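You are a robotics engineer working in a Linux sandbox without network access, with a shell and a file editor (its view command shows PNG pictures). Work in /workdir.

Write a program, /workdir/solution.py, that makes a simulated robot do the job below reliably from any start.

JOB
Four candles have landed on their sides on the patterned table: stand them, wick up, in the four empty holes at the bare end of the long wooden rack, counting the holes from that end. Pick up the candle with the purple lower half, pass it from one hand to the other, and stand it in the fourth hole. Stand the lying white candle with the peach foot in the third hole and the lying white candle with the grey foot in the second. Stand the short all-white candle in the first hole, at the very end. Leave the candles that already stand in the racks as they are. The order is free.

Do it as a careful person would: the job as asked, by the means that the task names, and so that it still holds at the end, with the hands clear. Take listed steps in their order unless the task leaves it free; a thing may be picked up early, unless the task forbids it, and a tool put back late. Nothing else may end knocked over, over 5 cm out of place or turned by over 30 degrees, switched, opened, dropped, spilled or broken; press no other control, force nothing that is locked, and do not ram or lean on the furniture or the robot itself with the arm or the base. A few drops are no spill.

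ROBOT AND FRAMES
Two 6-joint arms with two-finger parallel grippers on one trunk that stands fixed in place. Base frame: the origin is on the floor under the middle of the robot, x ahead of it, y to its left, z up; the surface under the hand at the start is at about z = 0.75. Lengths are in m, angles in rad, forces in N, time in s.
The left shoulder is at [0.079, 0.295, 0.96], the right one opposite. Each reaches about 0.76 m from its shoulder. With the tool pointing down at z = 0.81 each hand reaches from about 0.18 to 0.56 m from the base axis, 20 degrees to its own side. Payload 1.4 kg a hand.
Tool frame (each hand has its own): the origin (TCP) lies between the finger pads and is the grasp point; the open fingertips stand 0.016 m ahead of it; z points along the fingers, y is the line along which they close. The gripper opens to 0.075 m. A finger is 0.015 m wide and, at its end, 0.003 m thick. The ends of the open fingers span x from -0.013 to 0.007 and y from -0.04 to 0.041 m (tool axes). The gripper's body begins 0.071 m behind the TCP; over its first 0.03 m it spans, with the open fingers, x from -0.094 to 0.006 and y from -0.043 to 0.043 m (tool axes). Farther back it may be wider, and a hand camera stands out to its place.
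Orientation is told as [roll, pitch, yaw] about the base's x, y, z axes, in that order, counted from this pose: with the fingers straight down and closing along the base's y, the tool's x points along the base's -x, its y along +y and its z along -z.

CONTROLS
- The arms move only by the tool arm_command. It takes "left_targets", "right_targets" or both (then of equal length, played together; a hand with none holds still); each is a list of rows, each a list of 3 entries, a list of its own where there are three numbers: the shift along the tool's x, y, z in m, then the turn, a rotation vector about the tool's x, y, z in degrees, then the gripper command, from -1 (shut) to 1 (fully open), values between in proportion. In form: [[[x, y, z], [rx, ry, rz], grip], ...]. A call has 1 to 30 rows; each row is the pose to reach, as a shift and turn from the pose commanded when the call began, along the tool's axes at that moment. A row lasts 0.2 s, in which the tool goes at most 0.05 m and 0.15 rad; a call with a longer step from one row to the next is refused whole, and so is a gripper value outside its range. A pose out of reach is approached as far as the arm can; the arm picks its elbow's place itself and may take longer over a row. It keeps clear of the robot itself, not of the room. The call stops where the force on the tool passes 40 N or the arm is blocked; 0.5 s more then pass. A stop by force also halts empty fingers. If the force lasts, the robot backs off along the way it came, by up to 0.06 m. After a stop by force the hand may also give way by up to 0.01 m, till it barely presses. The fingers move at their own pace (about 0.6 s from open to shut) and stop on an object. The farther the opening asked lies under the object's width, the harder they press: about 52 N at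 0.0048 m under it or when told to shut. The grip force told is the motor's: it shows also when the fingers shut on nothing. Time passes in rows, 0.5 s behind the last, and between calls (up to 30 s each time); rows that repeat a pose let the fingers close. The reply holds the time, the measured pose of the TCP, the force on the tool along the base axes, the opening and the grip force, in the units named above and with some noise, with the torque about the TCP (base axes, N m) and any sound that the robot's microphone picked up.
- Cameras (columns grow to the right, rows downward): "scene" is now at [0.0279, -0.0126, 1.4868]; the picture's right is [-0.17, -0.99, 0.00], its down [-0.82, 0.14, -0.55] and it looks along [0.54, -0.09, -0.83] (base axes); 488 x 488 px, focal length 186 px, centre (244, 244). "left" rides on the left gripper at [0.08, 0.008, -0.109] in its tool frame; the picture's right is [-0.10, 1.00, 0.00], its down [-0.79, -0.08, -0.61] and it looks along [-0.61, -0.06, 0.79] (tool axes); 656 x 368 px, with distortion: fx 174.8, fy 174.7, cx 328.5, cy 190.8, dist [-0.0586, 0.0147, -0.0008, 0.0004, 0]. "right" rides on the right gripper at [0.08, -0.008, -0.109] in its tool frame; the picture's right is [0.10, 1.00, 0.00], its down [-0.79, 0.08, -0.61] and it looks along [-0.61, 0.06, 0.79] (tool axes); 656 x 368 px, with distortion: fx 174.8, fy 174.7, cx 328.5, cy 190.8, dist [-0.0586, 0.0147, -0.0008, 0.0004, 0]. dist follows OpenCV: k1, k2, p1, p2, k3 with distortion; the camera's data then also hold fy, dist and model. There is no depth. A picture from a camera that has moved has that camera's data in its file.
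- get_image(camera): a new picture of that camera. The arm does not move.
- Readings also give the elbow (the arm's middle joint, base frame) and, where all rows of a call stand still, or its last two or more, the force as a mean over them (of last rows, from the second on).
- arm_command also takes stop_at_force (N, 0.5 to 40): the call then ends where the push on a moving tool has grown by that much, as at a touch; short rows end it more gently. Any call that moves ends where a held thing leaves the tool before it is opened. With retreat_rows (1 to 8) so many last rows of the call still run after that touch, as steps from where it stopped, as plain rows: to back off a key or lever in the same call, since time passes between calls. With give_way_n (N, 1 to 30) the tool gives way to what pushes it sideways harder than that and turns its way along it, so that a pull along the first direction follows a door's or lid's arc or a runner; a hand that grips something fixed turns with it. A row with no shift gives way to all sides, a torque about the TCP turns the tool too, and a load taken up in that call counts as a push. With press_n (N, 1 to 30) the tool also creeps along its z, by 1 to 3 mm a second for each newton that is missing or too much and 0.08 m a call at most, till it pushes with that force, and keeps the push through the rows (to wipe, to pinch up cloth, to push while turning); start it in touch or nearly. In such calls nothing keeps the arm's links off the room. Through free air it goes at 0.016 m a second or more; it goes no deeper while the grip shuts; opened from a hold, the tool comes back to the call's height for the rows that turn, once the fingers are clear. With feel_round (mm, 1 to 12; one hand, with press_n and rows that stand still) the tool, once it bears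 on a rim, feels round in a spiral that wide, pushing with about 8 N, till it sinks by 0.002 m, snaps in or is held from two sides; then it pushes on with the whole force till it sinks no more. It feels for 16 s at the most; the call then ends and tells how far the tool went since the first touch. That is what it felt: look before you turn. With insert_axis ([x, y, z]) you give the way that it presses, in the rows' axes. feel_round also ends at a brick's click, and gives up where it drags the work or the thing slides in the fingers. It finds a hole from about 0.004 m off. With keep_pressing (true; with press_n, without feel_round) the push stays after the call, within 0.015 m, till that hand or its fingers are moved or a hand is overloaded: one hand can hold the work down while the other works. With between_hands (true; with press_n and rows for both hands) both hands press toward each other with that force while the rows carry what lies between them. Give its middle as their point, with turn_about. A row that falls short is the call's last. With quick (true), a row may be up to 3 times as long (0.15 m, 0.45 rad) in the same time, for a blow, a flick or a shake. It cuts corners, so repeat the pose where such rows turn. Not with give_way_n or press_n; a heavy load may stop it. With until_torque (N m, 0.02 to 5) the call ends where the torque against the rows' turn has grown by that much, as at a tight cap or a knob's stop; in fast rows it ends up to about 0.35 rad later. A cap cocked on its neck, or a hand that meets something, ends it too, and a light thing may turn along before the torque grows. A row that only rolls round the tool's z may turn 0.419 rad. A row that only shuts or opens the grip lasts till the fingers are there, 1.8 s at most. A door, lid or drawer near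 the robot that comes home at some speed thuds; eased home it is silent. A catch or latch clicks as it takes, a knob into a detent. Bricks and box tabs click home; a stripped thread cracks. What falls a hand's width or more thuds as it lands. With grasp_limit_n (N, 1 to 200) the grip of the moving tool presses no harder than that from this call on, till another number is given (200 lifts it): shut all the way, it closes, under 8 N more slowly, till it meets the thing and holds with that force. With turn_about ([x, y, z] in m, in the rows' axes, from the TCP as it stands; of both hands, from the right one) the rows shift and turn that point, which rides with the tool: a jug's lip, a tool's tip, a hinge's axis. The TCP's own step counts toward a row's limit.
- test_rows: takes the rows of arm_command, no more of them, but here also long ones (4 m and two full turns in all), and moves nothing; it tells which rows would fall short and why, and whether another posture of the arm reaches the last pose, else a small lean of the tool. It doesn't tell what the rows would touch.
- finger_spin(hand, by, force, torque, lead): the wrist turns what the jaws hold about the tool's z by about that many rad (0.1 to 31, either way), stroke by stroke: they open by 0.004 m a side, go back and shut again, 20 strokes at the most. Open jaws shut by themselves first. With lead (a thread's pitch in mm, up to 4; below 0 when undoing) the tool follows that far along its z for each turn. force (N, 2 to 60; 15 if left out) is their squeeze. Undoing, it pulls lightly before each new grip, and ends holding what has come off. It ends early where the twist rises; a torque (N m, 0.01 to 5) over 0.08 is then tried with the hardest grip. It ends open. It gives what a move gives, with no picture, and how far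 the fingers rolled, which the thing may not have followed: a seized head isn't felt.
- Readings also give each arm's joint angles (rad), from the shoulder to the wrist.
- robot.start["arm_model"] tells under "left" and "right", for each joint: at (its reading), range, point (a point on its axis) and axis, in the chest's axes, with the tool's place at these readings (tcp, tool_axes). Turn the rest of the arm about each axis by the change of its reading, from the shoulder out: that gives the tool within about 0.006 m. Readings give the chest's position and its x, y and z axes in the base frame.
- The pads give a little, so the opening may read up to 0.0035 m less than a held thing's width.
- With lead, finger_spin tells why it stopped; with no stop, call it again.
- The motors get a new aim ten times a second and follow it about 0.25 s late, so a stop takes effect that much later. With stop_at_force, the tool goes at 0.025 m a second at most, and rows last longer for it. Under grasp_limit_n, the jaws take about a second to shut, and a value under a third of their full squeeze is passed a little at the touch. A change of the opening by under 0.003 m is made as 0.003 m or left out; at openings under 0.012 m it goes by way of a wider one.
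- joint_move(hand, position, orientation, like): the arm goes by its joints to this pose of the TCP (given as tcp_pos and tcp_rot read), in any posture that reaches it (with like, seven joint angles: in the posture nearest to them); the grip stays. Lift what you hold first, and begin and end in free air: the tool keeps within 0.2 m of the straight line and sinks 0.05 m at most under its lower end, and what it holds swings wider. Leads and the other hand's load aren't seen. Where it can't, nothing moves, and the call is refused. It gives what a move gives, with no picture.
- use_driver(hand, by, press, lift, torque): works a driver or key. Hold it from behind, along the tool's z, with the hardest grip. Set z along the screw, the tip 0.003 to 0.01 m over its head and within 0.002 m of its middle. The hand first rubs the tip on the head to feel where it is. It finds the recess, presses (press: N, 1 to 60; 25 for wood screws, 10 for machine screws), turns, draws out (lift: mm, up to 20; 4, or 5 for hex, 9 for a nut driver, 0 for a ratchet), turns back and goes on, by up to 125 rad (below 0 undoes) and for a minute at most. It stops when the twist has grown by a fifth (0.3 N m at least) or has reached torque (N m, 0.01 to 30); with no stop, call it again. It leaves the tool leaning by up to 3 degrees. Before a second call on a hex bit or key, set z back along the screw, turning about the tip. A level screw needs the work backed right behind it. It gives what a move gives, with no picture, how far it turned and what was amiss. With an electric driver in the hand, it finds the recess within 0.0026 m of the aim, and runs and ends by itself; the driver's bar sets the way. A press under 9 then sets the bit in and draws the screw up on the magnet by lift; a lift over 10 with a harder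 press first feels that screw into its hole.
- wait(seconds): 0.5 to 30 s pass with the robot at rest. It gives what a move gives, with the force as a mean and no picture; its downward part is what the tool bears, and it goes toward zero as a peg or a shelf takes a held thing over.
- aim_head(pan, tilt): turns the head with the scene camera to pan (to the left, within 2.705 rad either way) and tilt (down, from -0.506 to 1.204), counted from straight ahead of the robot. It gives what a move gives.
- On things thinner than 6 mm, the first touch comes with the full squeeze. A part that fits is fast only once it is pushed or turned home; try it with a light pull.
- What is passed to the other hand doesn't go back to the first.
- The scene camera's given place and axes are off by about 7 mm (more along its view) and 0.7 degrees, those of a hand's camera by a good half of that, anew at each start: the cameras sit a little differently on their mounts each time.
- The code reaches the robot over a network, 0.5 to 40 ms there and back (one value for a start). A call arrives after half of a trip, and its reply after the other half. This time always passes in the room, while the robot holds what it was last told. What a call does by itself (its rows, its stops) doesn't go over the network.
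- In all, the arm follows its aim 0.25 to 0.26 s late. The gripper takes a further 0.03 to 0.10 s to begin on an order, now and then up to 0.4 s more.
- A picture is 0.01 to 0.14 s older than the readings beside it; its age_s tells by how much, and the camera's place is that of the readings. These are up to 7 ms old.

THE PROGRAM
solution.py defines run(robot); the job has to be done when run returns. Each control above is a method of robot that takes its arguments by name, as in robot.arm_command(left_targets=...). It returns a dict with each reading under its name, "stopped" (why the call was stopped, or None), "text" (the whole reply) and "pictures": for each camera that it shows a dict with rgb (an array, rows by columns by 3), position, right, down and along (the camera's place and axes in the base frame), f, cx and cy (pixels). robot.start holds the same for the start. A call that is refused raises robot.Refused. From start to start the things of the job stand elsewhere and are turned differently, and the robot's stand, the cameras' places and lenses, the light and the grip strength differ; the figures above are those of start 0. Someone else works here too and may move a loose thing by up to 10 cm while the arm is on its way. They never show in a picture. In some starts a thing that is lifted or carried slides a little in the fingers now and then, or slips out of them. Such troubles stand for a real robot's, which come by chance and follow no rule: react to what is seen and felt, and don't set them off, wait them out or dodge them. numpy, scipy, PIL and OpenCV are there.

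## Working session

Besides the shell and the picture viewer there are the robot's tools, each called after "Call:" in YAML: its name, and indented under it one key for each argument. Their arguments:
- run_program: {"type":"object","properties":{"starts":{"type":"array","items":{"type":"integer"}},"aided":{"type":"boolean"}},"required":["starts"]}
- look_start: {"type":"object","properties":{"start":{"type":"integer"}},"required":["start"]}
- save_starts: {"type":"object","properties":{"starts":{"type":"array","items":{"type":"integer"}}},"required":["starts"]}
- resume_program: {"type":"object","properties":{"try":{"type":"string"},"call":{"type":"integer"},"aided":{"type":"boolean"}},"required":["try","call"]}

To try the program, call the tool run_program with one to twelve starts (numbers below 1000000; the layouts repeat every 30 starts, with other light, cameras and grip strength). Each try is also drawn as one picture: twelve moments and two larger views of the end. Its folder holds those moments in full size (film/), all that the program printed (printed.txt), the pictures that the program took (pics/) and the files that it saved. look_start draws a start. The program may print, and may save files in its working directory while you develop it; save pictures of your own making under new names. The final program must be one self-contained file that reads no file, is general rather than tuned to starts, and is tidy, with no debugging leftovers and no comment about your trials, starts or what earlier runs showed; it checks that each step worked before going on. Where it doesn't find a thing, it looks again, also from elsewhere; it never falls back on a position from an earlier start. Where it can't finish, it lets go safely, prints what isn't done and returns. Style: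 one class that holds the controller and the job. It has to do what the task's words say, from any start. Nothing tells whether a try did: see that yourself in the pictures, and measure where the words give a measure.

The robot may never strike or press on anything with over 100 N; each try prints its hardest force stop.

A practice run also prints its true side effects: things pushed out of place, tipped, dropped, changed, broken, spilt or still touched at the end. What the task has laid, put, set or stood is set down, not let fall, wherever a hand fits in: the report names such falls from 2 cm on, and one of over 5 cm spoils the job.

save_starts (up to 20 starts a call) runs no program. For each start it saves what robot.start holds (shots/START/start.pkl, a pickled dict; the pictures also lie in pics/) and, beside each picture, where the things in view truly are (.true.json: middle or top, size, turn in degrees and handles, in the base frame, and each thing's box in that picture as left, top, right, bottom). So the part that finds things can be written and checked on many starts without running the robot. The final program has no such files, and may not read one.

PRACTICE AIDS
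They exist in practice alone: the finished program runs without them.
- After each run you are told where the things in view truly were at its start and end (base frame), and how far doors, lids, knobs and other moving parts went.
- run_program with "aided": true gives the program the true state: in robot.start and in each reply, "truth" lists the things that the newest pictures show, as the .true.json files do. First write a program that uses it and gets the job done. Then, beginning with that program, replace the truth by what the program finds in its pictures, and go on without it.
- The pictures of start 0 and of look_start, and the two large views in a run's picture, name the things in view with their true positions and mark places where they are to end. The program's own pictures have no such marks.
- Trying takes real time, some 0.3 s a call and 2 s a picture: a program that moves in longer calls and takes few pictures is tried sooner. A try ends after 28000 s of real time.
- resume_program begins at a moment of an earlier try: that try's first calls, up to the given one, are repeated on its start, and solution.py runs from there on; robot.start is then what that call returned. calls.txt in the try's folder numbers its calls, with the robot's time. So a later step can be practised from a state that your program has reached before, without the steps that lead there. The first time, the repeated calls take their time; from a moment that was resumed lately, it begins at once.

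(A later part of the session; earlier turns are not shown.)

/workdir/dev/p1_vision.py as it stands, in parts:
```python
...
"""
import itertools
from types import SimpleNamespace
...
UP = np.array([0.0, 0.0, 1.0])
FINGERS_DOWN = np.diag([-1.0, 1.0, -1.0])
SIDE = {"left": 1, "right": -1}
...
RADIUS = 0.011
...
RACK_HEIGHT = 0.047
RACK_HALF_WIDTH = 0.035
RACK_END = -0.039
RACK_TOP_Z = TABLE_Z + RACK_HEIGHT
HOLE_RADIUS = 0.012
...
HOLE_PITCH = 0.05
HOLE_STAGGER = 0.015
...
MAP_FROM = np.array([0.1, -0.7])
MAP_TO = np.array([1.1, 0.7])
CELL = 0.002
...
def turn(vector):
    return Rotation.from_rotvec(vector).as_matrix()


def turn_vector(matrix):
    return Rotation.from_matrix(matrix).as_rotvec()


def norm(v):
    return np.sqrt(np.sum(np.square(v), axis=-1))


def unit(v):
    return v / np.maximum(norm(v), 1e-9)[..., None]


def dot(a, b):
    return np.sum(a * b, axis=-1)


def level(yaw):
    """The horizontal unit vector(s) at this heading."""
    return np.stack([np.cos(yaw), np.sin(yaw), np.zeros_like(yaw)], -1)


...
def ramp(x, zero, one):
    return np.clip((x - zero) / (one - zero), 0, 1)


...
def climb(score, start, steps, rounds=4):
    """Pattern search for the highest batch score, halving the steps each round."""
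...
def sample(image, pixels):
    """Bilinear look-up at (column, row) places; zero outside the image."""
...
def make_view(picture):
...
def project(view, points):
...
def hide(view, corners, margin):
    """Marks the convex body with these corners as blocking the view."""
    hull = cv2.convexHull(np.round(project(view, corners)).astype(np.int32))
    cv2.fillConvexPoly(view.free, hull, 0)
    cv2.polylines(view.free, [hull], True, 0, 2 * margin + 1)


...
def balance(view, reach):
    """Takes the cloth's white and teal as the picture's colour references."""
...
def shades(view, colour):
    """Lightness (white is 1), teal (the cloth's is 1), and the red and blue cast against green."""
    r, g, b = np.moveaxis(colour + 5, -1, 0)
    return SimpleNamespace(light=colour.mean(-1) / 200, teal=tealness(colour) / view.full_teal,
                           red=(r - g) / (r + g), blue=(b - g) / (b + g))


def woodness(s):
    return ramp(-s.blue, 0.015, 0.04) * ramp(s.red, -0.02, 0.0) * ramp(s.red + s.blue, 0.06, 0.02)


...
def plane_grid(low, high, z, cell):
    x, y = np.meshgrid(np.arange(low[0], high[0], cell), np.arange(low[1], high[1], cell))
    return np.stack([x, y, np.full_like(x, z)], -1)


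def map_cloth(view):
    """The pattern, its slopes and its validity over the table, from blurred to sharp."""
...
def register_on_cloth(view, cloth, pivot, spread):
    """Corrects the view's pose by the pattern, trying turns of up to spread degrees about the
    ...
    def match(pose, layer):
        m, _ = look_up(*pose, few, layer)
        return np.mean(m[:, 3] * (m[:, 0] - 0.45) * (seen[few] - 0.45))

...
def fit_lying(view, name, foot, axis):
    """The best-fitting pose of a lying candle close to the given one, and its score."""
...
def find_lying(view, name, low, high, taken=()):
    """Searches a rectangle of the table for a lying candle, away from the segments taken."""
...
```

View /workdir/v/a.png

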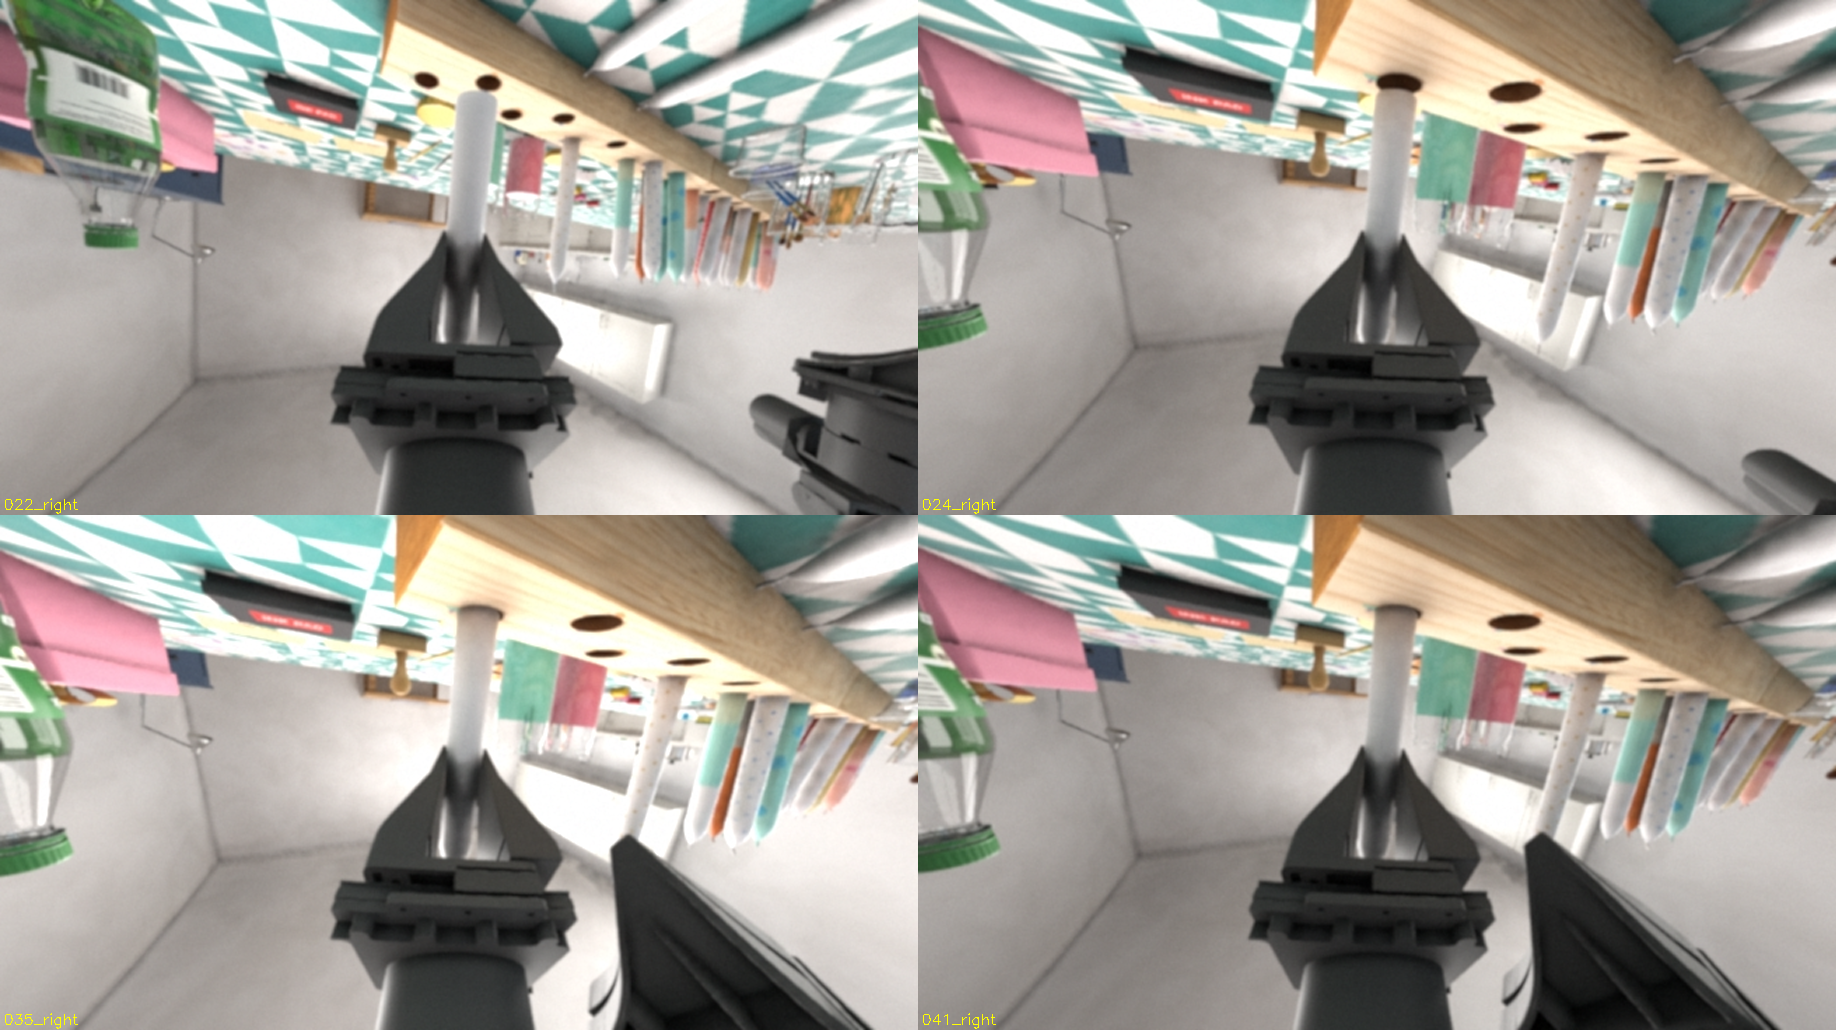

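```bash
cd /workdir; cat > dev/p2_rack.py <<'E'


# ---------------------------------------------------------------- the rack in pictures

def make_rack(x, y, yaw, mirror):
    """One or a batch of rack frames; with mirror -1 the first hole lies right of the middle line."""
    along = level(yaw)
    axes = np.stack([along, np.cross(UP, along) * np.asarray(mirror)[..., None], along * 0 + UP], -2)
    return SimpleNamespace(origin=np.stack([x, y, x * 0 + RACK_TOP_Z], -1), axes=axes)


def on_rack(rack, points):
    return rack.origin[..., None, :] + np.asarray(points) @ rack.axes


def hole_ring(hole, radius, count):
    """Points round a hole's mouth, in the rack's frame."""
    middle = [hole * HOLE_PITCH, HOLE_STAGGER * (-1) ** hole, 0]
    return middle + radius * level((np.arange(count) + 0.5) * 2 * np.pi / count)


def hole_mouth(rack, hole):
    return on_rack(rack, hole_ring(hole, 0, 1))[0]


def hole_darkness(view, rack, hole):
    """0 if the hole is hidden or as light as the wood round it, 1 if it is black."""
    inner, outer = (project(view, on_rack(rack, hole_ring(hole, r, 8))) for r in (0.006, 0.017))
    light = view.colour[..., 1]
    seen = sample(view.free, outer)
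    wood = dot(sample(light, outer), seen) / (seen.sum(-1) + 0.01)
    dark = np.maximum(wood[..., None] - sample(light, inner), 0) / (wood[..., None] + 20)
    return np.mean(dark * sample(view.free, inner), -1)


def rack_score(view, rack, empty):
    """How well rack poses fit the picture: dark holes in a strip of wood that ends beside them."""
    def wood(points):
        pixels = project(view, on_rack(rack, points))
        return np.mean((woodness(shades(view, sample(view.colour, pixels))) - 0.5) * sample(view.free, pixels), -1)

    lengthwise = np.arange(RACK_END + 0.006, 0.2, 0.015)
    crosswise = np.linspace(-0.028, 0.028, 7)
    inside = [(x, y, 0) for x in lengthwise for y in (-0.03, 0.03)]
    beside = [(x, y, z) for x in lengthwise for y in (-0.041, 0.041) for z in (0, -RACK_HEIGHT)]
    end = [(RACK_END + 0.006, y, 0) for y in crosswise]
    beyond = [(RACK_END - x, y, 0) for x in (0.008, 0.025) for y in crosswise]
    holes = np.mean([hole_darkness(view, rack, hole) for hole in empty], 0)
    return holes + 0.5 * (wood(inside) - wood(beside)) + 0.3 * (wood(end) - wood(beyond))


def find_rack(view, empty):
    """Tries every dark spot in wood as one of the empty holes. The score is over 1 if found."""
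    grid = plane_grid(MAP_FROM, MAP_TO, RACK_TOP_Z, CELL)
    s = shades(view, sample(view.colour, project(view, grid)))
    spot = ndimage.gaussian_filter(s.light, 8) - ndimage.gaussian_filter(s.light, 2.5)
    spot *= ndimage.gaussian_filter(woodness(s) * ramp(s.light, 0.4, 0.7), 8)
    peaks = np.flatnonzero(spot == ndimage.maximum_filter(spot, 15))
    spots = grid.reshape(-1, 3)[peaks[np.argsort(-spot.flat[peaks])[:16]]]
    yaws = np.radians(np.arange(0, 360, 2.5))
    guesses = []
    for mirror, hole in itertools.product((-1, 1), {min(empty), max(empty)}):
        offsets = on_rack(make_rack(yaws * 0, yaws * 0, yaws, mirror), hole_ring(hole, 0, 1))[:, 0]
        poses = np.vstack([np.c_[(place - offsets)[:, :2], yaws] for place in spots])

        def score(x):
            return rack_score(view, make_rack(*x.T, mirror), empty)

        for start in poses[np.argsort(-score(poses))[:3]]:
            pose, value = climb(score, start, [0.002, 0.002, 0.02], 3)
            guesses.append((value, make_rack(*pose, mirror)))
    return max(guesses, key=lambda guess: guess[0])


def rack_edges(view, rack, empty):
    """Points on the rack's outline and hole rims, points just off the wood beside them, points
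    farther along the same edge, and which of them belong to holes."""
    eye = (view.p - rack.origin) @ rack.axes.T
    near = np.sign(eye[1]) * RACK_HALF_WIDTH
    rows = []
    for x in np.r_[RACK_END + 0.005:0.26:0.005, 0.26:0.5:0.02]:
        rows.append(([x, -near * 0.95, 0], [0, -near, 0], [1, 0, 0], 0))
        rows.append(([x, near, 0.001 - RACK_HEIGHT], [0, near, 0], [1, 0, 0], 0))
    for t in np.linspace(0.1, 0.9, 12):
        if eye[0] > RACK_END:
            rows.append(([RACK_END + 0.001, near * (2 * t - 1), 0], [-1, 0, 0], [0, 1, 0], 0))
        side = near if eye[0] > RACK_END else -near
        rows.append(([RACK_END, side * 0.97, -RACK_HEIGHT * t], [-1, 0, 0], UP, 0))
    for hole in empty:
        for point in hole_ring(hole, HOLE_RADIUS, 24):
            inward = hole_ring(hole, 0, 1)[0] - point
            rows.append((point, inward, np.cross(UP, inward), 1))
    points, outward, onward, is_hole = (np.array(column, float) for column in zip(*rows))
    return (on_rack(rack, points), on_rack(rack, points + 1e-4 * unit(outward)),
            on_rack(rack, points + 1e-4 * unit(onward)), is_hole > 0)


def align_rack(view, rack, empty, pivot, leeway):
    """The shift and turn about the pivot (6 numbers, each held back by its leeway) that lay the
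    rack's edges onto those in the picture, and how many points on hole rims then agree."""
    points, outside, onward, is_hole = rack_edges(view, rack, empty)
    s = shades(view, view.colour)
    yellow = ramp(s.red - s.blue, -0.05, 0.14)
    layers = np.dstack([np.minimum(s.light, 1), yellow, view.free]).astype(np.float32)

    def pixels(where, motion):
        return project(view, (where - pivot) @ turn(motion[3:6]).T + pivot + motion[:3])

    motion = np.zeros(8)
    for reach in (6, 5, 4, 3, 2, 2):
        at = pixels(points, motion)
        normal = unit(pixels(onward, motion) - at) @ [[0, 1], [-1, 0]]
        normal *= np.sign(dot(normal, pixels(outside, motion) - at))[:, None]
        steps = np.arange(-reach - 1, reach + 1.1, 0.5)
        profile = sample(layers, at[:, None] + steps[:, None] * normal[:, None])
        wood = np.where(is_hole[:, None], profile[..., 0], profile[..., 1])
        drop, steps = np.maximum(wood[:, :-2] - wood[:, 2:], 0), steps[1:-1]
        peak = steps[np.argmax(drop * (1 - 0.3 * (steps / reach) ** 2), 1)]
        share = drop ** 2 * (np.abs(steps - peak[:, None]) <= 1.5)
        offset = share @ steps / (share.sum(1) + 1e-9)
        trust = ramp(drop.max(1), 0.04, 0.12) * (profile[..., 2].min(1) > 0.99)
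        weight = trust * np.where(is_hole, 1, 0.3) / (1 + (2.5 * offset / reach) ** 2) ** 2
        slopes = [dot(pixels(points, motion + 1e-5 * e) - at, normal) / 1e-5 for e in np.eye(8)[:6]]
        # The last two unknowns are the pixels by which glare widens the wood.
        J = np.column_stack(slopes + [is_hole, ~is_hole])
        stiffness = 1 / np.r_[leeway, 0.5, 0.3] ** 2
        motion += np.linalg.solve(J.T @ (J * weight[:, None]) + np.diag(stiffness),
                                  J.T @ (weight * (offset - J[:, 6:] @ motion[6:])) - stiffness * motion)
    view.debug = (at, at + normal * offset[:, None], weight, motion)
    return motion[:6], np.sum(trust * is_hole * (np.abs(offset) < 1.2))


def register_on_rack(view, rack, empty, pivot, spread):
    """Corrects the view's pose by the rack, trying shifts of up to spread metres. Leaves the
    view alone and returns False if the holes don't match."""
    shifts = np.array(list(itertools.product(np.arange(-spread, spread + 0.001, 0.003), repeat=3)))
    scores = rack_score(view, SimpleNamespace(origin=rack.origin + shifts, axes=rack.axes), empty)
    shift = shifts[np.argmax(scores - 5 * norm(shifts))]
    shifted = SimpleNamespace(origin=rack.origin + shift, axes=rack.axes)
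    motion, agreeing = align_rack(view, shifted, empty, pivot + shift, [0.006] * 3 + [0.012] * 3)
    view.match = agreeing
    if agreeing < 10:
        return False
    back = turn(-motion[3:])
    view.p, view.R = pivot + back @ (view.p - pivot - shift - motion[:3]), back @ view.R
    return True
E
cat > dev/p3_plan.py <<'E'


# ---------------------------------------------------------------- the arm and the hand

def arm_angles(hand, p, R):
    """For poses of the tool: the arm's heading, the wrist's pitch, swing and roll, and the
    least room that any joint has left (below zero: out of reach)."""
    wrist = p - R @ [0.044, 0, 0.1663] - [0.06, 0.3 * SIDE[hand], 0.96]
    yaw = np.arctan2(wrist[..., 1], wrist[..., 0])
    M = turn(-yaw[..., None] * UP) @ R @ FINGERS_DOWN
    pitch, swing = np.arctan2(M[..., 0, 2], M[..., 2, 2]), -np.arcsin(np.clip(M[..., 1, 2], -1, 1))
    roll = np.arctan2(M[..., 1, 0], M[..., 1, 1])
    out = norm(wrist[..., :2]) - 0.02 + 0.0739 * np.sin(pitch)
    up = wrist[..., 2] + 0.0739 * np.cos(pitch)
    span, rise, upper, fore = np.hypot(out, up), np.arctan2(up, out), 0.264, 0.2522

    def corner(a, b):
        return np.arccos(np.clip((a * a + span * span - b * b) / (2 * a * span), -1, 1))

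    shoulder, forearm = np.pi / 2 - rise - corner(upper, fore), corner(fore, upper) - rise
    elbow = forearm + 1.8107 - shoulder
    bend = np.pi + pitch - shoulder - elbow
    room = np.min([1.536 - np.abs(bend), 1.536 - np.abs(swing), 2.059 - np.abs(roll), 2.0 - np.abs(yaw),
                   shoulder + 1.2, elbow - 0.35, 3.0 - elbow], 0)
    return np.stack([yaw, pitch, swing, roll], -1), room


def tool_axes(angles):
    """The tool's rotation at the angles that arm_angles gives."""
    wrist = Rotation.from_euler("YXZ", angles[..., 1:]).as_matrix()
    return turn(angles[..., :1] * UP) @ wrist @ FINGERS_DOWN


def hand_parts(opening):
    """The corners of the hand's convex parts in the tool's frame; camera and stalk come last."""
    def box(*spans):
        return np.array(list(itertools.product(*spans)))

    # A finger is a fin, given by (x, z, thickness).
    blade = [(0.005, 0.016, 0.003), (-0.007, 0.016, 0.003), (-0.05, -0.028, 0.017),
             (-0.05, -0.06, 0.025), (0.006, -0.06, 0.025)]
    heel = [(-0.05, -0.028, 0.017), (-0.097, -0.048, 0.025), (-0.097, -0.06, 0.025), (-0.05, -0.06, 0.025)]
    fingers = [np.array([(x, side * (opening / 2 + face * t), z) for x, z, t in part for face in (0, 1)])
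               for side in (-1, 1) for part in (blade, heel)]
    return fingers + [box((-0.097, 0.006), (-0.046, 0.046), (-0.085, -0.06)),
                      box((-0.076, -0.012), (-0.032, 0.032), (-0.21, -0.085)),
                      box((-0.012, 0.08), (-0.008, 0.008), (-0.125, -0.11)),
                      box((0.07, 0.1), (-0.022, 0.022), (-0.133, -0.101))]


@functools.lru_cache(None)
def hand_cloud(opening):
    """Points about a centimetre apart on the hand's parts."""
    t = np.linspace(0, 1, 11)[:, None]
    parts = hand_parts(opening)
    points = np.vstack(parts + [a + t * (b - a) for part in parts for a, b in itertools.combinations(part, 2)])
    return points[np.unique(np.round(points / 0.014), axis=0, return_index=True)[1]]


def make_hold(grip_at, lean, depth=0.004):
    """A candle's pose in the tool's frame: gripped so far above its foot, the hand's camera on
    the side of the foot, and the wrist leaning toward the wick by lean degrees."""
    c, s = np.cos(np.radians(lean)), np.sin(np.radians(lean))
    axis = np.array([-c, 0, -s])
    return SimpleNamespace(foot=depth * np.array([-s, 0, c]) - grip_at * axis, axis=axis)


def hand_pose(hold, foot, axis, approach):
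    """The tool's pose that gives a held candle this pose, the fingers coming along approach."""
    def frame(axis, toward):
        toward = unit(toward - dot(toward, axis) * axis)
        return np.array([axis, toward, np.cross(axis, toward)])

    R = frame(axis, approach).T @ frame(hold.axis, UP)
    return foot - R @ hold.foot, R
E
sed -i 's/^import itertools/import functools\nimport itertools/' dev/p1_vision.py
cat > dev/lib.py <<'E'
import sys,pickle,json,time,glob,os
for _f in sorted(glob.glob('/workdir/dev/p[0-9]_*.py')): exec(compile(open(_f).read(),_f,'exec'))
np.set_printoptions(precision=3,suppress=True,linewidth=200)
TN={'short':'short candle','grey':'grey dipped candle','peach':'peach dipped candle','purple':'lilac dipped candle'}
HN=['last free rack hole','fifth free rack hole','fourth free rack hole','third free rack hole']
def load(run): return pickle.load(open(sorted(glob.glob(f'/workdir/runs/{run}'))[-1]+'/log.pkl','rb'))
def canvas(v,sc=2):
    im=np.clip(v.rgb,0,255)[...,::-1].copy(); im[v.free<0.5]=im[v.free<0.5]*0.75+np.array([50,0,0])
    return cv2.resize(im.astype(np.uint8),None,fx=sc,fy=sc,interpolation=cv2.INTER_CUBIC)
def dots(im,px,col,sc=2,r=1):
    for p in np.reshape(px,(-1,2)):
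        if abs(p).max()<5000: cv2.circle(im,tuple(int(round(((c+0.5)*sc-0.5)*8)) for c in p),int(r*8),col,-1,cv2.LINE_AA,3)
def grid_save(ims,cols,name='v/a.png'):
    ims=list(ims); H=max(i.shape[0] for i in ims); W=max(i.shape[1] for i in ims)
    ims=[np.pad(i,((0,H-i.shape[0]),(0,W-i.shape[1]),(0,0))) for i in ims]
    while len(ims)%cols: ims.append(ims[0]*0)
    cv2.imwrite('/workdir/'+name,np.vstack([np.hstack(ims[i:i+cols]) for i in range(0,len(ims),cols)]))
E
cat > dev/t_rack.py <<'E'
exec(open('/workdir/dev/lib.py').read())
sys.path.insert(0,'dev'); import kin
d=pickle.load(open('shots/0/start.pkl','rb'))
for h in ['left','right']:
    A=kin.Arm(d['arm_model'][h],np.array([0,0,.96]))
    for q in ([0.3,0.4,1.5,1.4,1.2,0.5],[-0.5,0.1,2.0,-0.5,2.9,-1.0],[0.5,0.1,1.2,0.5,1.9,-1.9]):
        p,R,_,_=A.fk(np.array(q)); a,room=arm_angles(h,p,R); print(q,a,round(room,3),abs(tool_axes(a)-R).max().round(5))
print(len(hand_cloud(0.05)))
ims=[]
for run in ['007_start4','007_start7','008_start12','008_start19']:
    log=load(run); l=log[0 if '007' in run else 3]
    v=make_view(l['pic']); balance(v,1.3); cloth=map_cloth(v); t=time.time()
    sc,rack=find_rack(v,[0,1,2,3]); T={t['name']:t for t in l['truth']}
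    m,n=align_rack(v,rack,[0,1,2,3,5],rack.origin,[0.005,0.005,1e-5,1e-5,1e-5,0.05])
    print(run,round(sc,2),(hole_mouth(rack,0)-T[HN[0]]['top'])*1000,rack.axes[:2,:2].ravel(),[round(float(hole_darkness(v,rack,k)),2) for k in range(7)],m*1000,n,time.time()-t)
    rack.origin=rack.origin+m[:3]; rack.axes=rack.axes@turn(m[3:]).T
    if '008' in run: continue
    c=find_lying(v,'short',[0.2,-0.2],[0.5,0.0]); H=np.array(T[HN[0]]['top'])
    dp=np.zeros(3); dR=np.eye(3)
    for i in [1,3,4,7,8,12,14,16,18,20,22,24]:
        l=log[i]; v=make_view(l['pic']); r=l['r']
        p0=np.array(r['right_tcp_pos']); R0=Rotation.from_euler('xyz',r['right_tcp_rot']).as_matrix()@FINGERS_DOWN
        if i==1: mp,mR=R0.T@(v.p-p0),R0.T@v.R
        p,R=p0+dp,R0@dR; v.p,v.R=p+R@mp,R@mR
        for part in hand_parts(r['right_grip_width'])[:-2]: hide(v,p+part@R.T,3)
        if i>4:
            ring=np.array([hold.foot+hold.axis*a+RADIUS*(np.cos(b)*np.array([0,1,0])+np.sin(b)*np.cross(hold.axis,[0,1,0])) for a in (0,0.16) for b in np.arange(12)*np.pi/6])
            hide(v,p+ring@R.T,2)
        balance(v,0.6); t=time.time()
        if i<=7: register_on_cloth(v,cloth,p,6 if i==1 else 2)
        if i>=7: register_on_rack(v,rack,[0,1,2,3,5],p,0.012 if i<=8 else 0.003)
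        R=v.R@mR.T; p=v.p-R@mp; dp=p-p0; dR=R0.T@R
        o=f'{i} {l["tag"]} {v.match:.2f} {dp*1000} {np.degrees(turn_vector(dR))} {time.time()-t:.2f}'
        if i<=4:
            c=fit_lying(v,'short',c.foot,c.axis); hold=SimpleNamespace(foot=R.T@(c.foot-p),axis=R.T@c.axis); o+=f' {hold.foot*1000} {hold.axis} {c.score:.2f}'
        else:
            tt=[t for t in l['truth'] if t['name']=='short candle'][0]
            mid=p+R@(hold.foot+hold.axis*0.0865)-hole_mouth(rack,0)
            o+=f' mid {(mid*1000).round(1)} true {(tt["centre"]-H-[0,0,0.024])*1000} tilt {np.degrees(np.arccos((R@hold.axis)[2])):.1f} {tt["tilt"]}'
            if i in (7,8,14):
                im=canvas(v,1.5); dots(im,v.debug[0],(0,0,255),1.5); dots(im,v.debug[1][v.debug[2]>0.1],(0,255,0),1.5); ims.append(im)
        print(o)
grid_save(ims,2)
E
python dev/t_rack.py
```

```text
[0.3, 0.4, 1.5, 1.4, 1.2, 0.5] [-0.3    0.158 -0.371  0.5  ] 0.136 0.0
[-0.5, 0.1, 2.0, -0.5, 2.9, -1.0] [ 0.5   -1.542  1.329 -1.   ] 0.207 0.0
[0.5, 0.1, 1.2, 0.5, 1.9, -1.9] [-0.5   -1.342  0.329 -1.9  ] 0.159 0.0
[0.3, 0.4, 1.5, 1.4, 1.2, 0.5] [ 0.3    0.158  0.371 -0.5  ] 0.136 0.0
[-0.5, 0.1, 2.0, -0.5, 2.9, -1.0] [-0.5   -1.542 -1.329  1.   ] 0.207 0.0
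[0.5, 0.1, 1.2, 0.5, 1.9, -1.9] [ 0.5   -1.342 -0.329  1.9  ] 0.159 0.0
432
007_start4 1.19 [-2.994 20.15  24.   ] [ 0.034  0.999  0.999 -0.034] [0.64, 0.67, 0.66, 0.68, 0.27, 0.64, 0.01] [ 0.92  -0.012  0.     0.     0.    11.845] 120.0 0.41433215141296387
1 high 0.95 [ 1.453 13.616  2.054] [ 2.418 -0.606  2.045] 0.10 [ 77.525  10.087 160.173] [-1.     0.024  0.01 ] 0.45
3 pre3 0.93 [ 4.003 15.1    2.738] [ 2.537 -0.574  2.125] 0.08 [64.999  5.159 58.807] [-0.948  0.011 -0.319] 0.34
4 shut 0.92 [ 4.308 15.375  2.497] [ 2.455 -0.507  2.176] 0.08 [73.241  0.584 37.262] [-0.946  0.023 -0.323] -0.05
7 up 104.00 [-4.101 15.197 -6.006] [2.409 1.241 0.745] 0.07 mid [-102.3    5.6  161.1] true [-101.    5.  160.] tilt 13.9 13
8 hover 106.80 [-4.994 14.85  -5.703] [2.438 1.674 1.023] 0.03 mid [ 1.1  0.1 95.2] true [ 4.  1. 93.] tilt 4.3 5
12 hover 90.20 [-5.635 13.711 -5.139] [2.63  1.928 1.183] 0.02 mid [ 3.3 -0.4 88.1] true [ 7.  2. 86.] tilt 4.4 5
14 hover 89.20 [-6.302 12.416 -4.591] [2.836 1.954 1.114] 0.02 mid [ 0.4 -2.  88.2] true [ 6.  2. 85.] tilt 3.8 4
16 hover 89.63 [-4.695 13.177 -5.142] [2.657 2.012 1.188] 0.02 mid [ 0.6 -1.3 87.8] true [ 4.  1. 86.] tilt 3.2 4
18 hover 89.68 [-4.596 11.746 -5.184] [2.82  1.993 1.173] 0.02 mid [-0.9 -2.4 88.4] true [ 3.  1. 86.] tilt 2.6 3
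20 ins 86.74 [-3.735 12.654 -5.378] [2.714 1.893 1.199] 0.02 mid [-1.3 -2.  88.1] true [ 2.  0. 86.] tilt 1.8 2
22 ins 86.12 [-3.06  13.953 -5.619] [2.422 1.861 1.216] 0.02 mid [-1.  -0.7 84.6] true [ 2.  0. 83.] tilt 1.7 2
24 ins 81.78 [-2.473 13.999 -6.033] [2.295 1.845 1.298] 0.02 mid [-0.5  0.1 81. ] true [ 2.  1. 80.] tilt 1.7 2
007_start7 1.37 [-2.557 20.434 24.   ] [ 0.004  1.     1.    -0.004] [0.81, 0.82, 0.82, 0.82, 0.21, 0.8, 0.03] [ 0.181  0.59   0.     0.    -0.     3.224] 120.0 0.39733338356018066
1 high 0.96 [-2.631 18.797 -8.458] [-0.11  -0.039 -0.654] 0.10 [ 70.824  -0.663 149.788] [-1.    -0.007  0.001] 0.51
3 pre3 0.94 [-3.799 19.864 -8.677] [-0.003 -0.402 -0.764] 0.07 [61.66  -1.225 44.823] [-0.947 -0.013 -0.32 ] 0.38
4 shut 0.93 [-3.442 19.028 -8.973] [-0.003 -0.417 -0.687] 0.07 [68.057  0.376 23.32 ] [-0.942 -0.092 -0.323] 0.07
7 up 112.00 [ 0.656 23.745 -5.767] [-0.532  0.55  -1.338] 0.06 mid [-102.6   -0.8  172.4] true [-105.    6.  170.] tilt 13.6 13
8 hover 118.99 [-0.088 23.525 -4.213] [-0.531  0.708 -1.23 ] 0.03 mid [  1.2  -5.2 108.3] true [  0.   2. 106.] tilt 5.6 3
12 hover 118.28 [ 0.014 23.242 -4.458] [-0.576  0.763 -1.241] 0.02 mid [  4.4  -4.  101.4] true [  4.   3. 100.] tilt 5.4 2
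14 hover 117.70 [ 0.75  23.937 -3.407] [-0.532  0.581 -1.194] 0.02 mid [ 2.5 -5.  99.9] true [ 1.  2. 97.] tilt 5.3 2
16 hover 112.37 [ 0.462 23.761 -3.214] [-0.554  0.424 -1.239] 0.02 mid [ 1.8 -6.2 96.8] true [ 1.  0. 94.] tilt 5.2 2
18 hover 107.23 [ 0.587 23.668 -3.232] [-0.551  0.493 -1.252] 0.02 mid [ 1.2 -6.5 93.6] true [ 0.  0. 91.] tilt 5.2 2
20 ins 93.23 [ 1.45  24.924 -3.676] [-0.635  0.323 -1.27 ] 0.02 mid [ 2.1 -5.4 89. ] true [ 0.  0. 87.] tilt 5.1 2
22 ins 93.82 [ 1.671 25.014 -3.491] [-0.785  0.294 -1.254] 0.02 mid [ 3.5 -4.8 88.6] true [ 1.  1. 86.] tilt 4.9 2
24 ins 93.00 [ 1.484 25.17  -3.717] [-0.886  0.249 -1.332] 0.02 mid [ 3.2 -4.1 83.7] true [ 1.  1. 82.] tilt 5.0 2
008_start12 1.22 [-8.505 18.125 24.   ] [ 0.025  1.     1.    -0.025] [0.72, 0.78, 0.8, 0.78, 0.16, 0.7, 0.02] [ 4.44  -1.162 -0.    -0.    -0.    28.354] 120.0 0.3666806221008301
008_start19 0.87 [ 5.859  2.205 24.   ] [ 0.037  0.999  0.999 -0.037] [0.59, 0.65, 0.72, 0.73, 0.25, 0.7, 0.01] [ 5.197 -1.157  0.    -0.    -0.    29.145] 120.0 0.349231481552124
```

View /workdir/v/a.png

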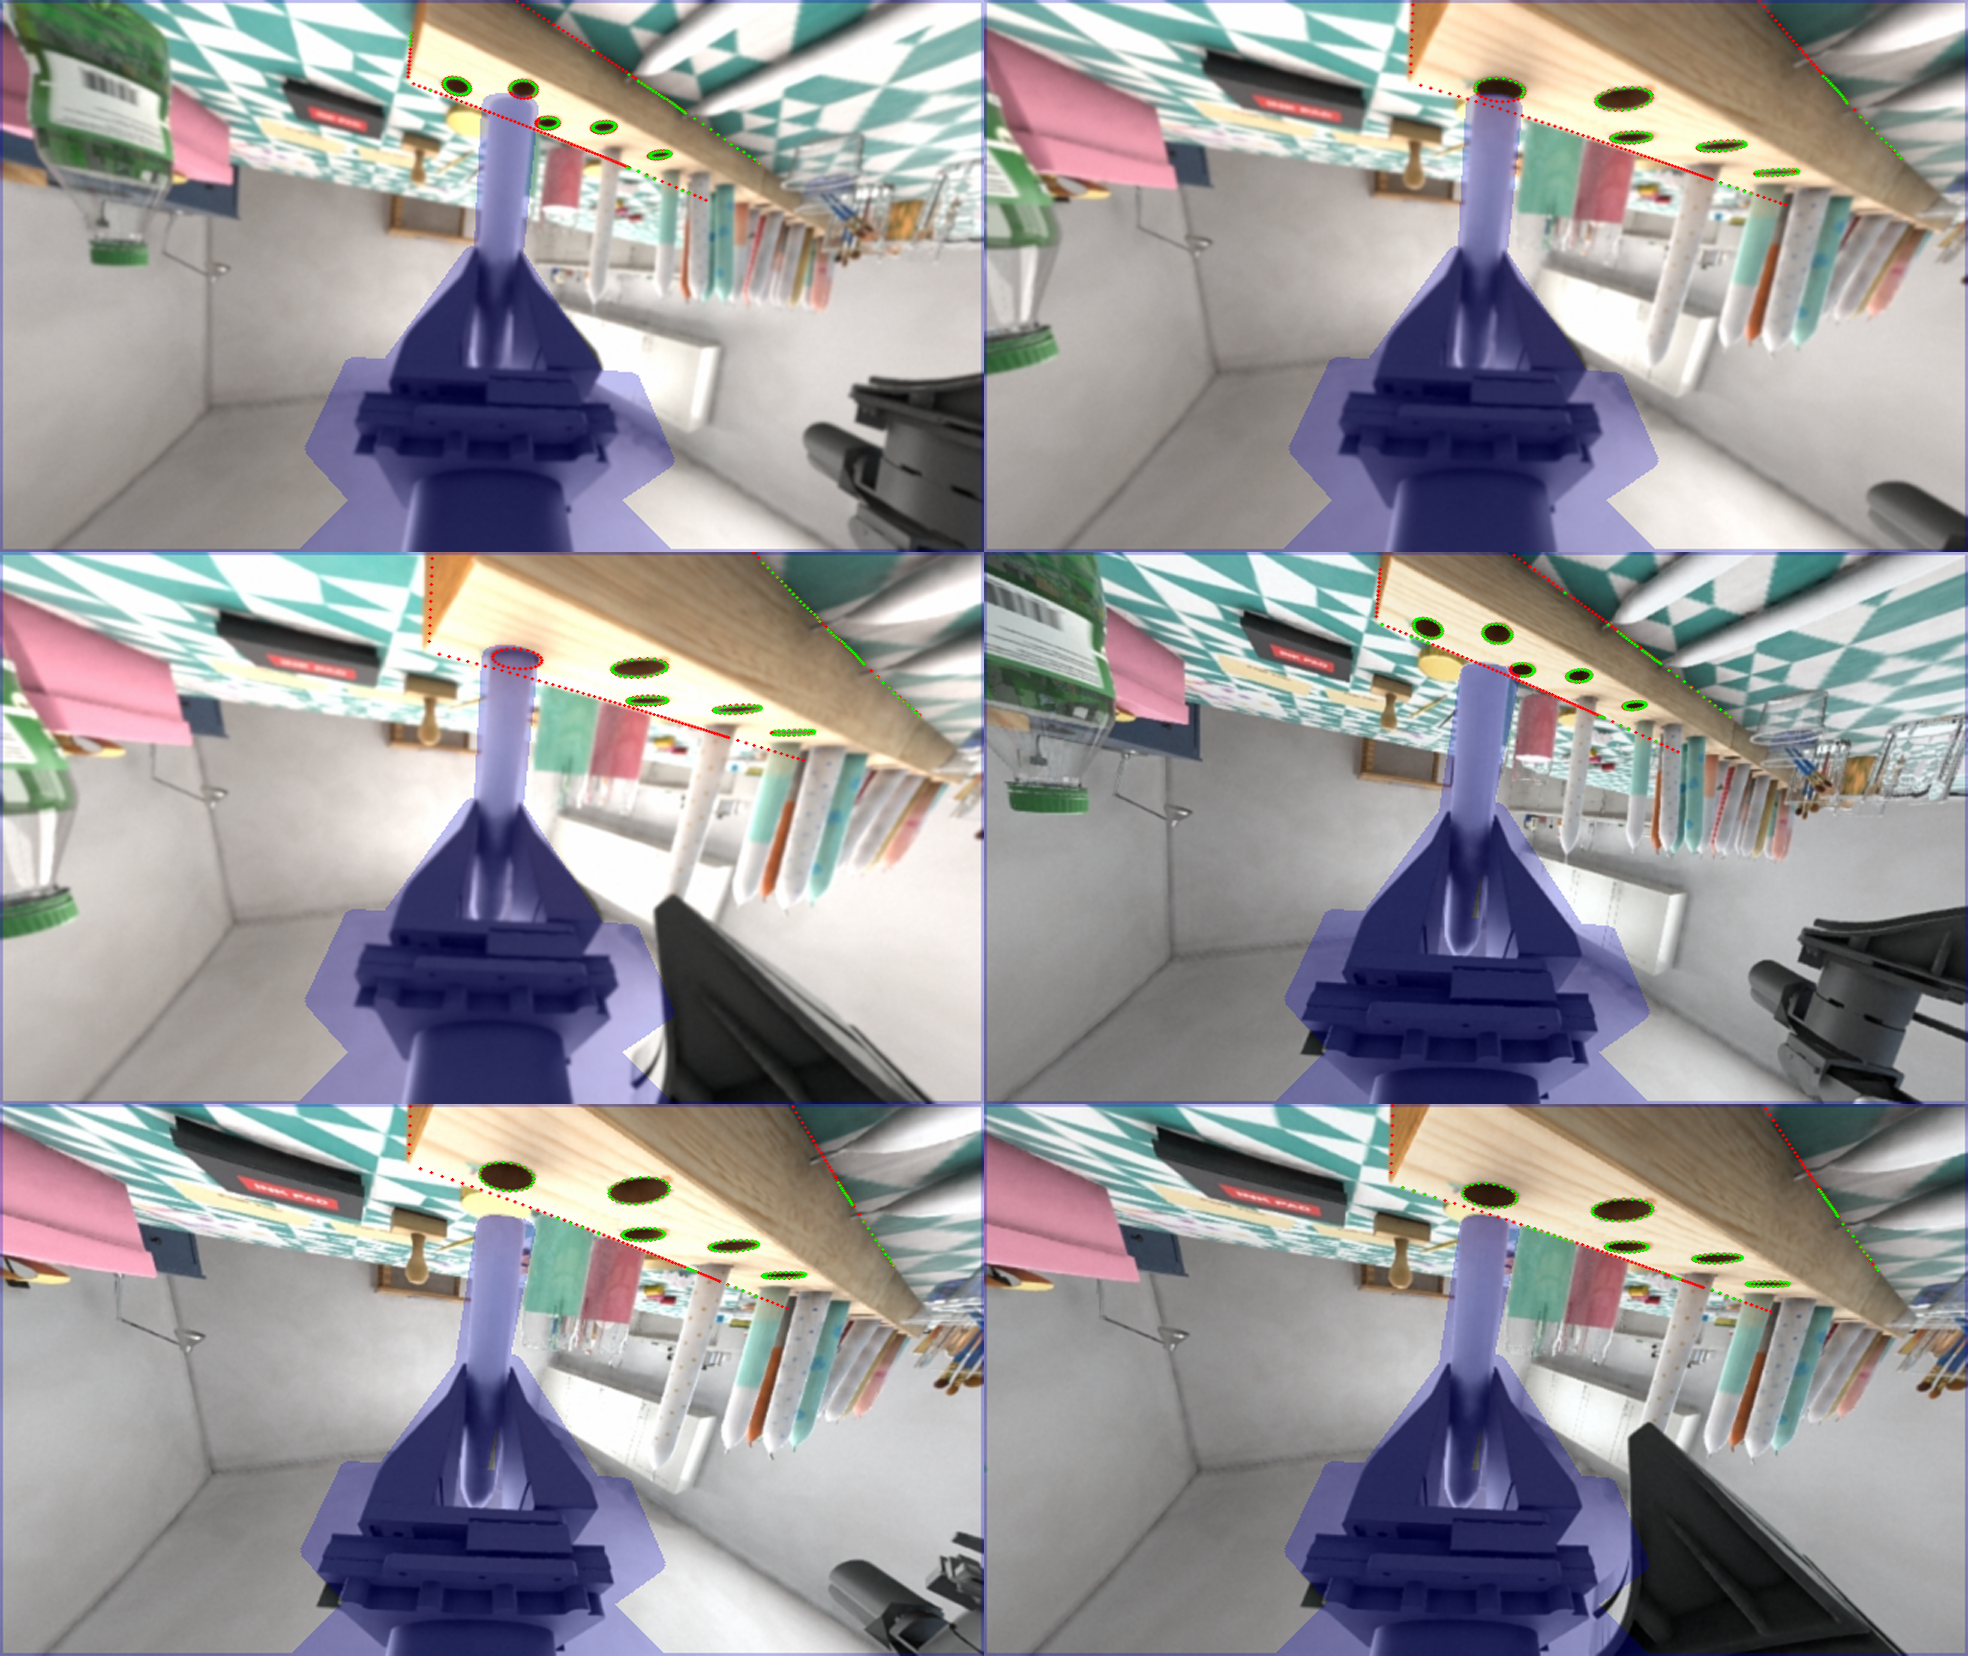

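```bash
cd /workdir; cat > dev/c.py <<'E'
exec(open('/workdir/dev/lib.py').read())
ims=[]
for run in ['007_start4','007_start7']:
    log=load(run)
    for i in (3,4,5,6,7,8):
        im=log[i]['pic']['rgb'][40:270,285:385,::-1]
        ims.append(cv2.resize(im,None,fx=3,fy=3,interpolation=cv2.INTER_CUBIC))
grid_save(ims,6)
E
python dev/c.py
```

```text
(no output)
```

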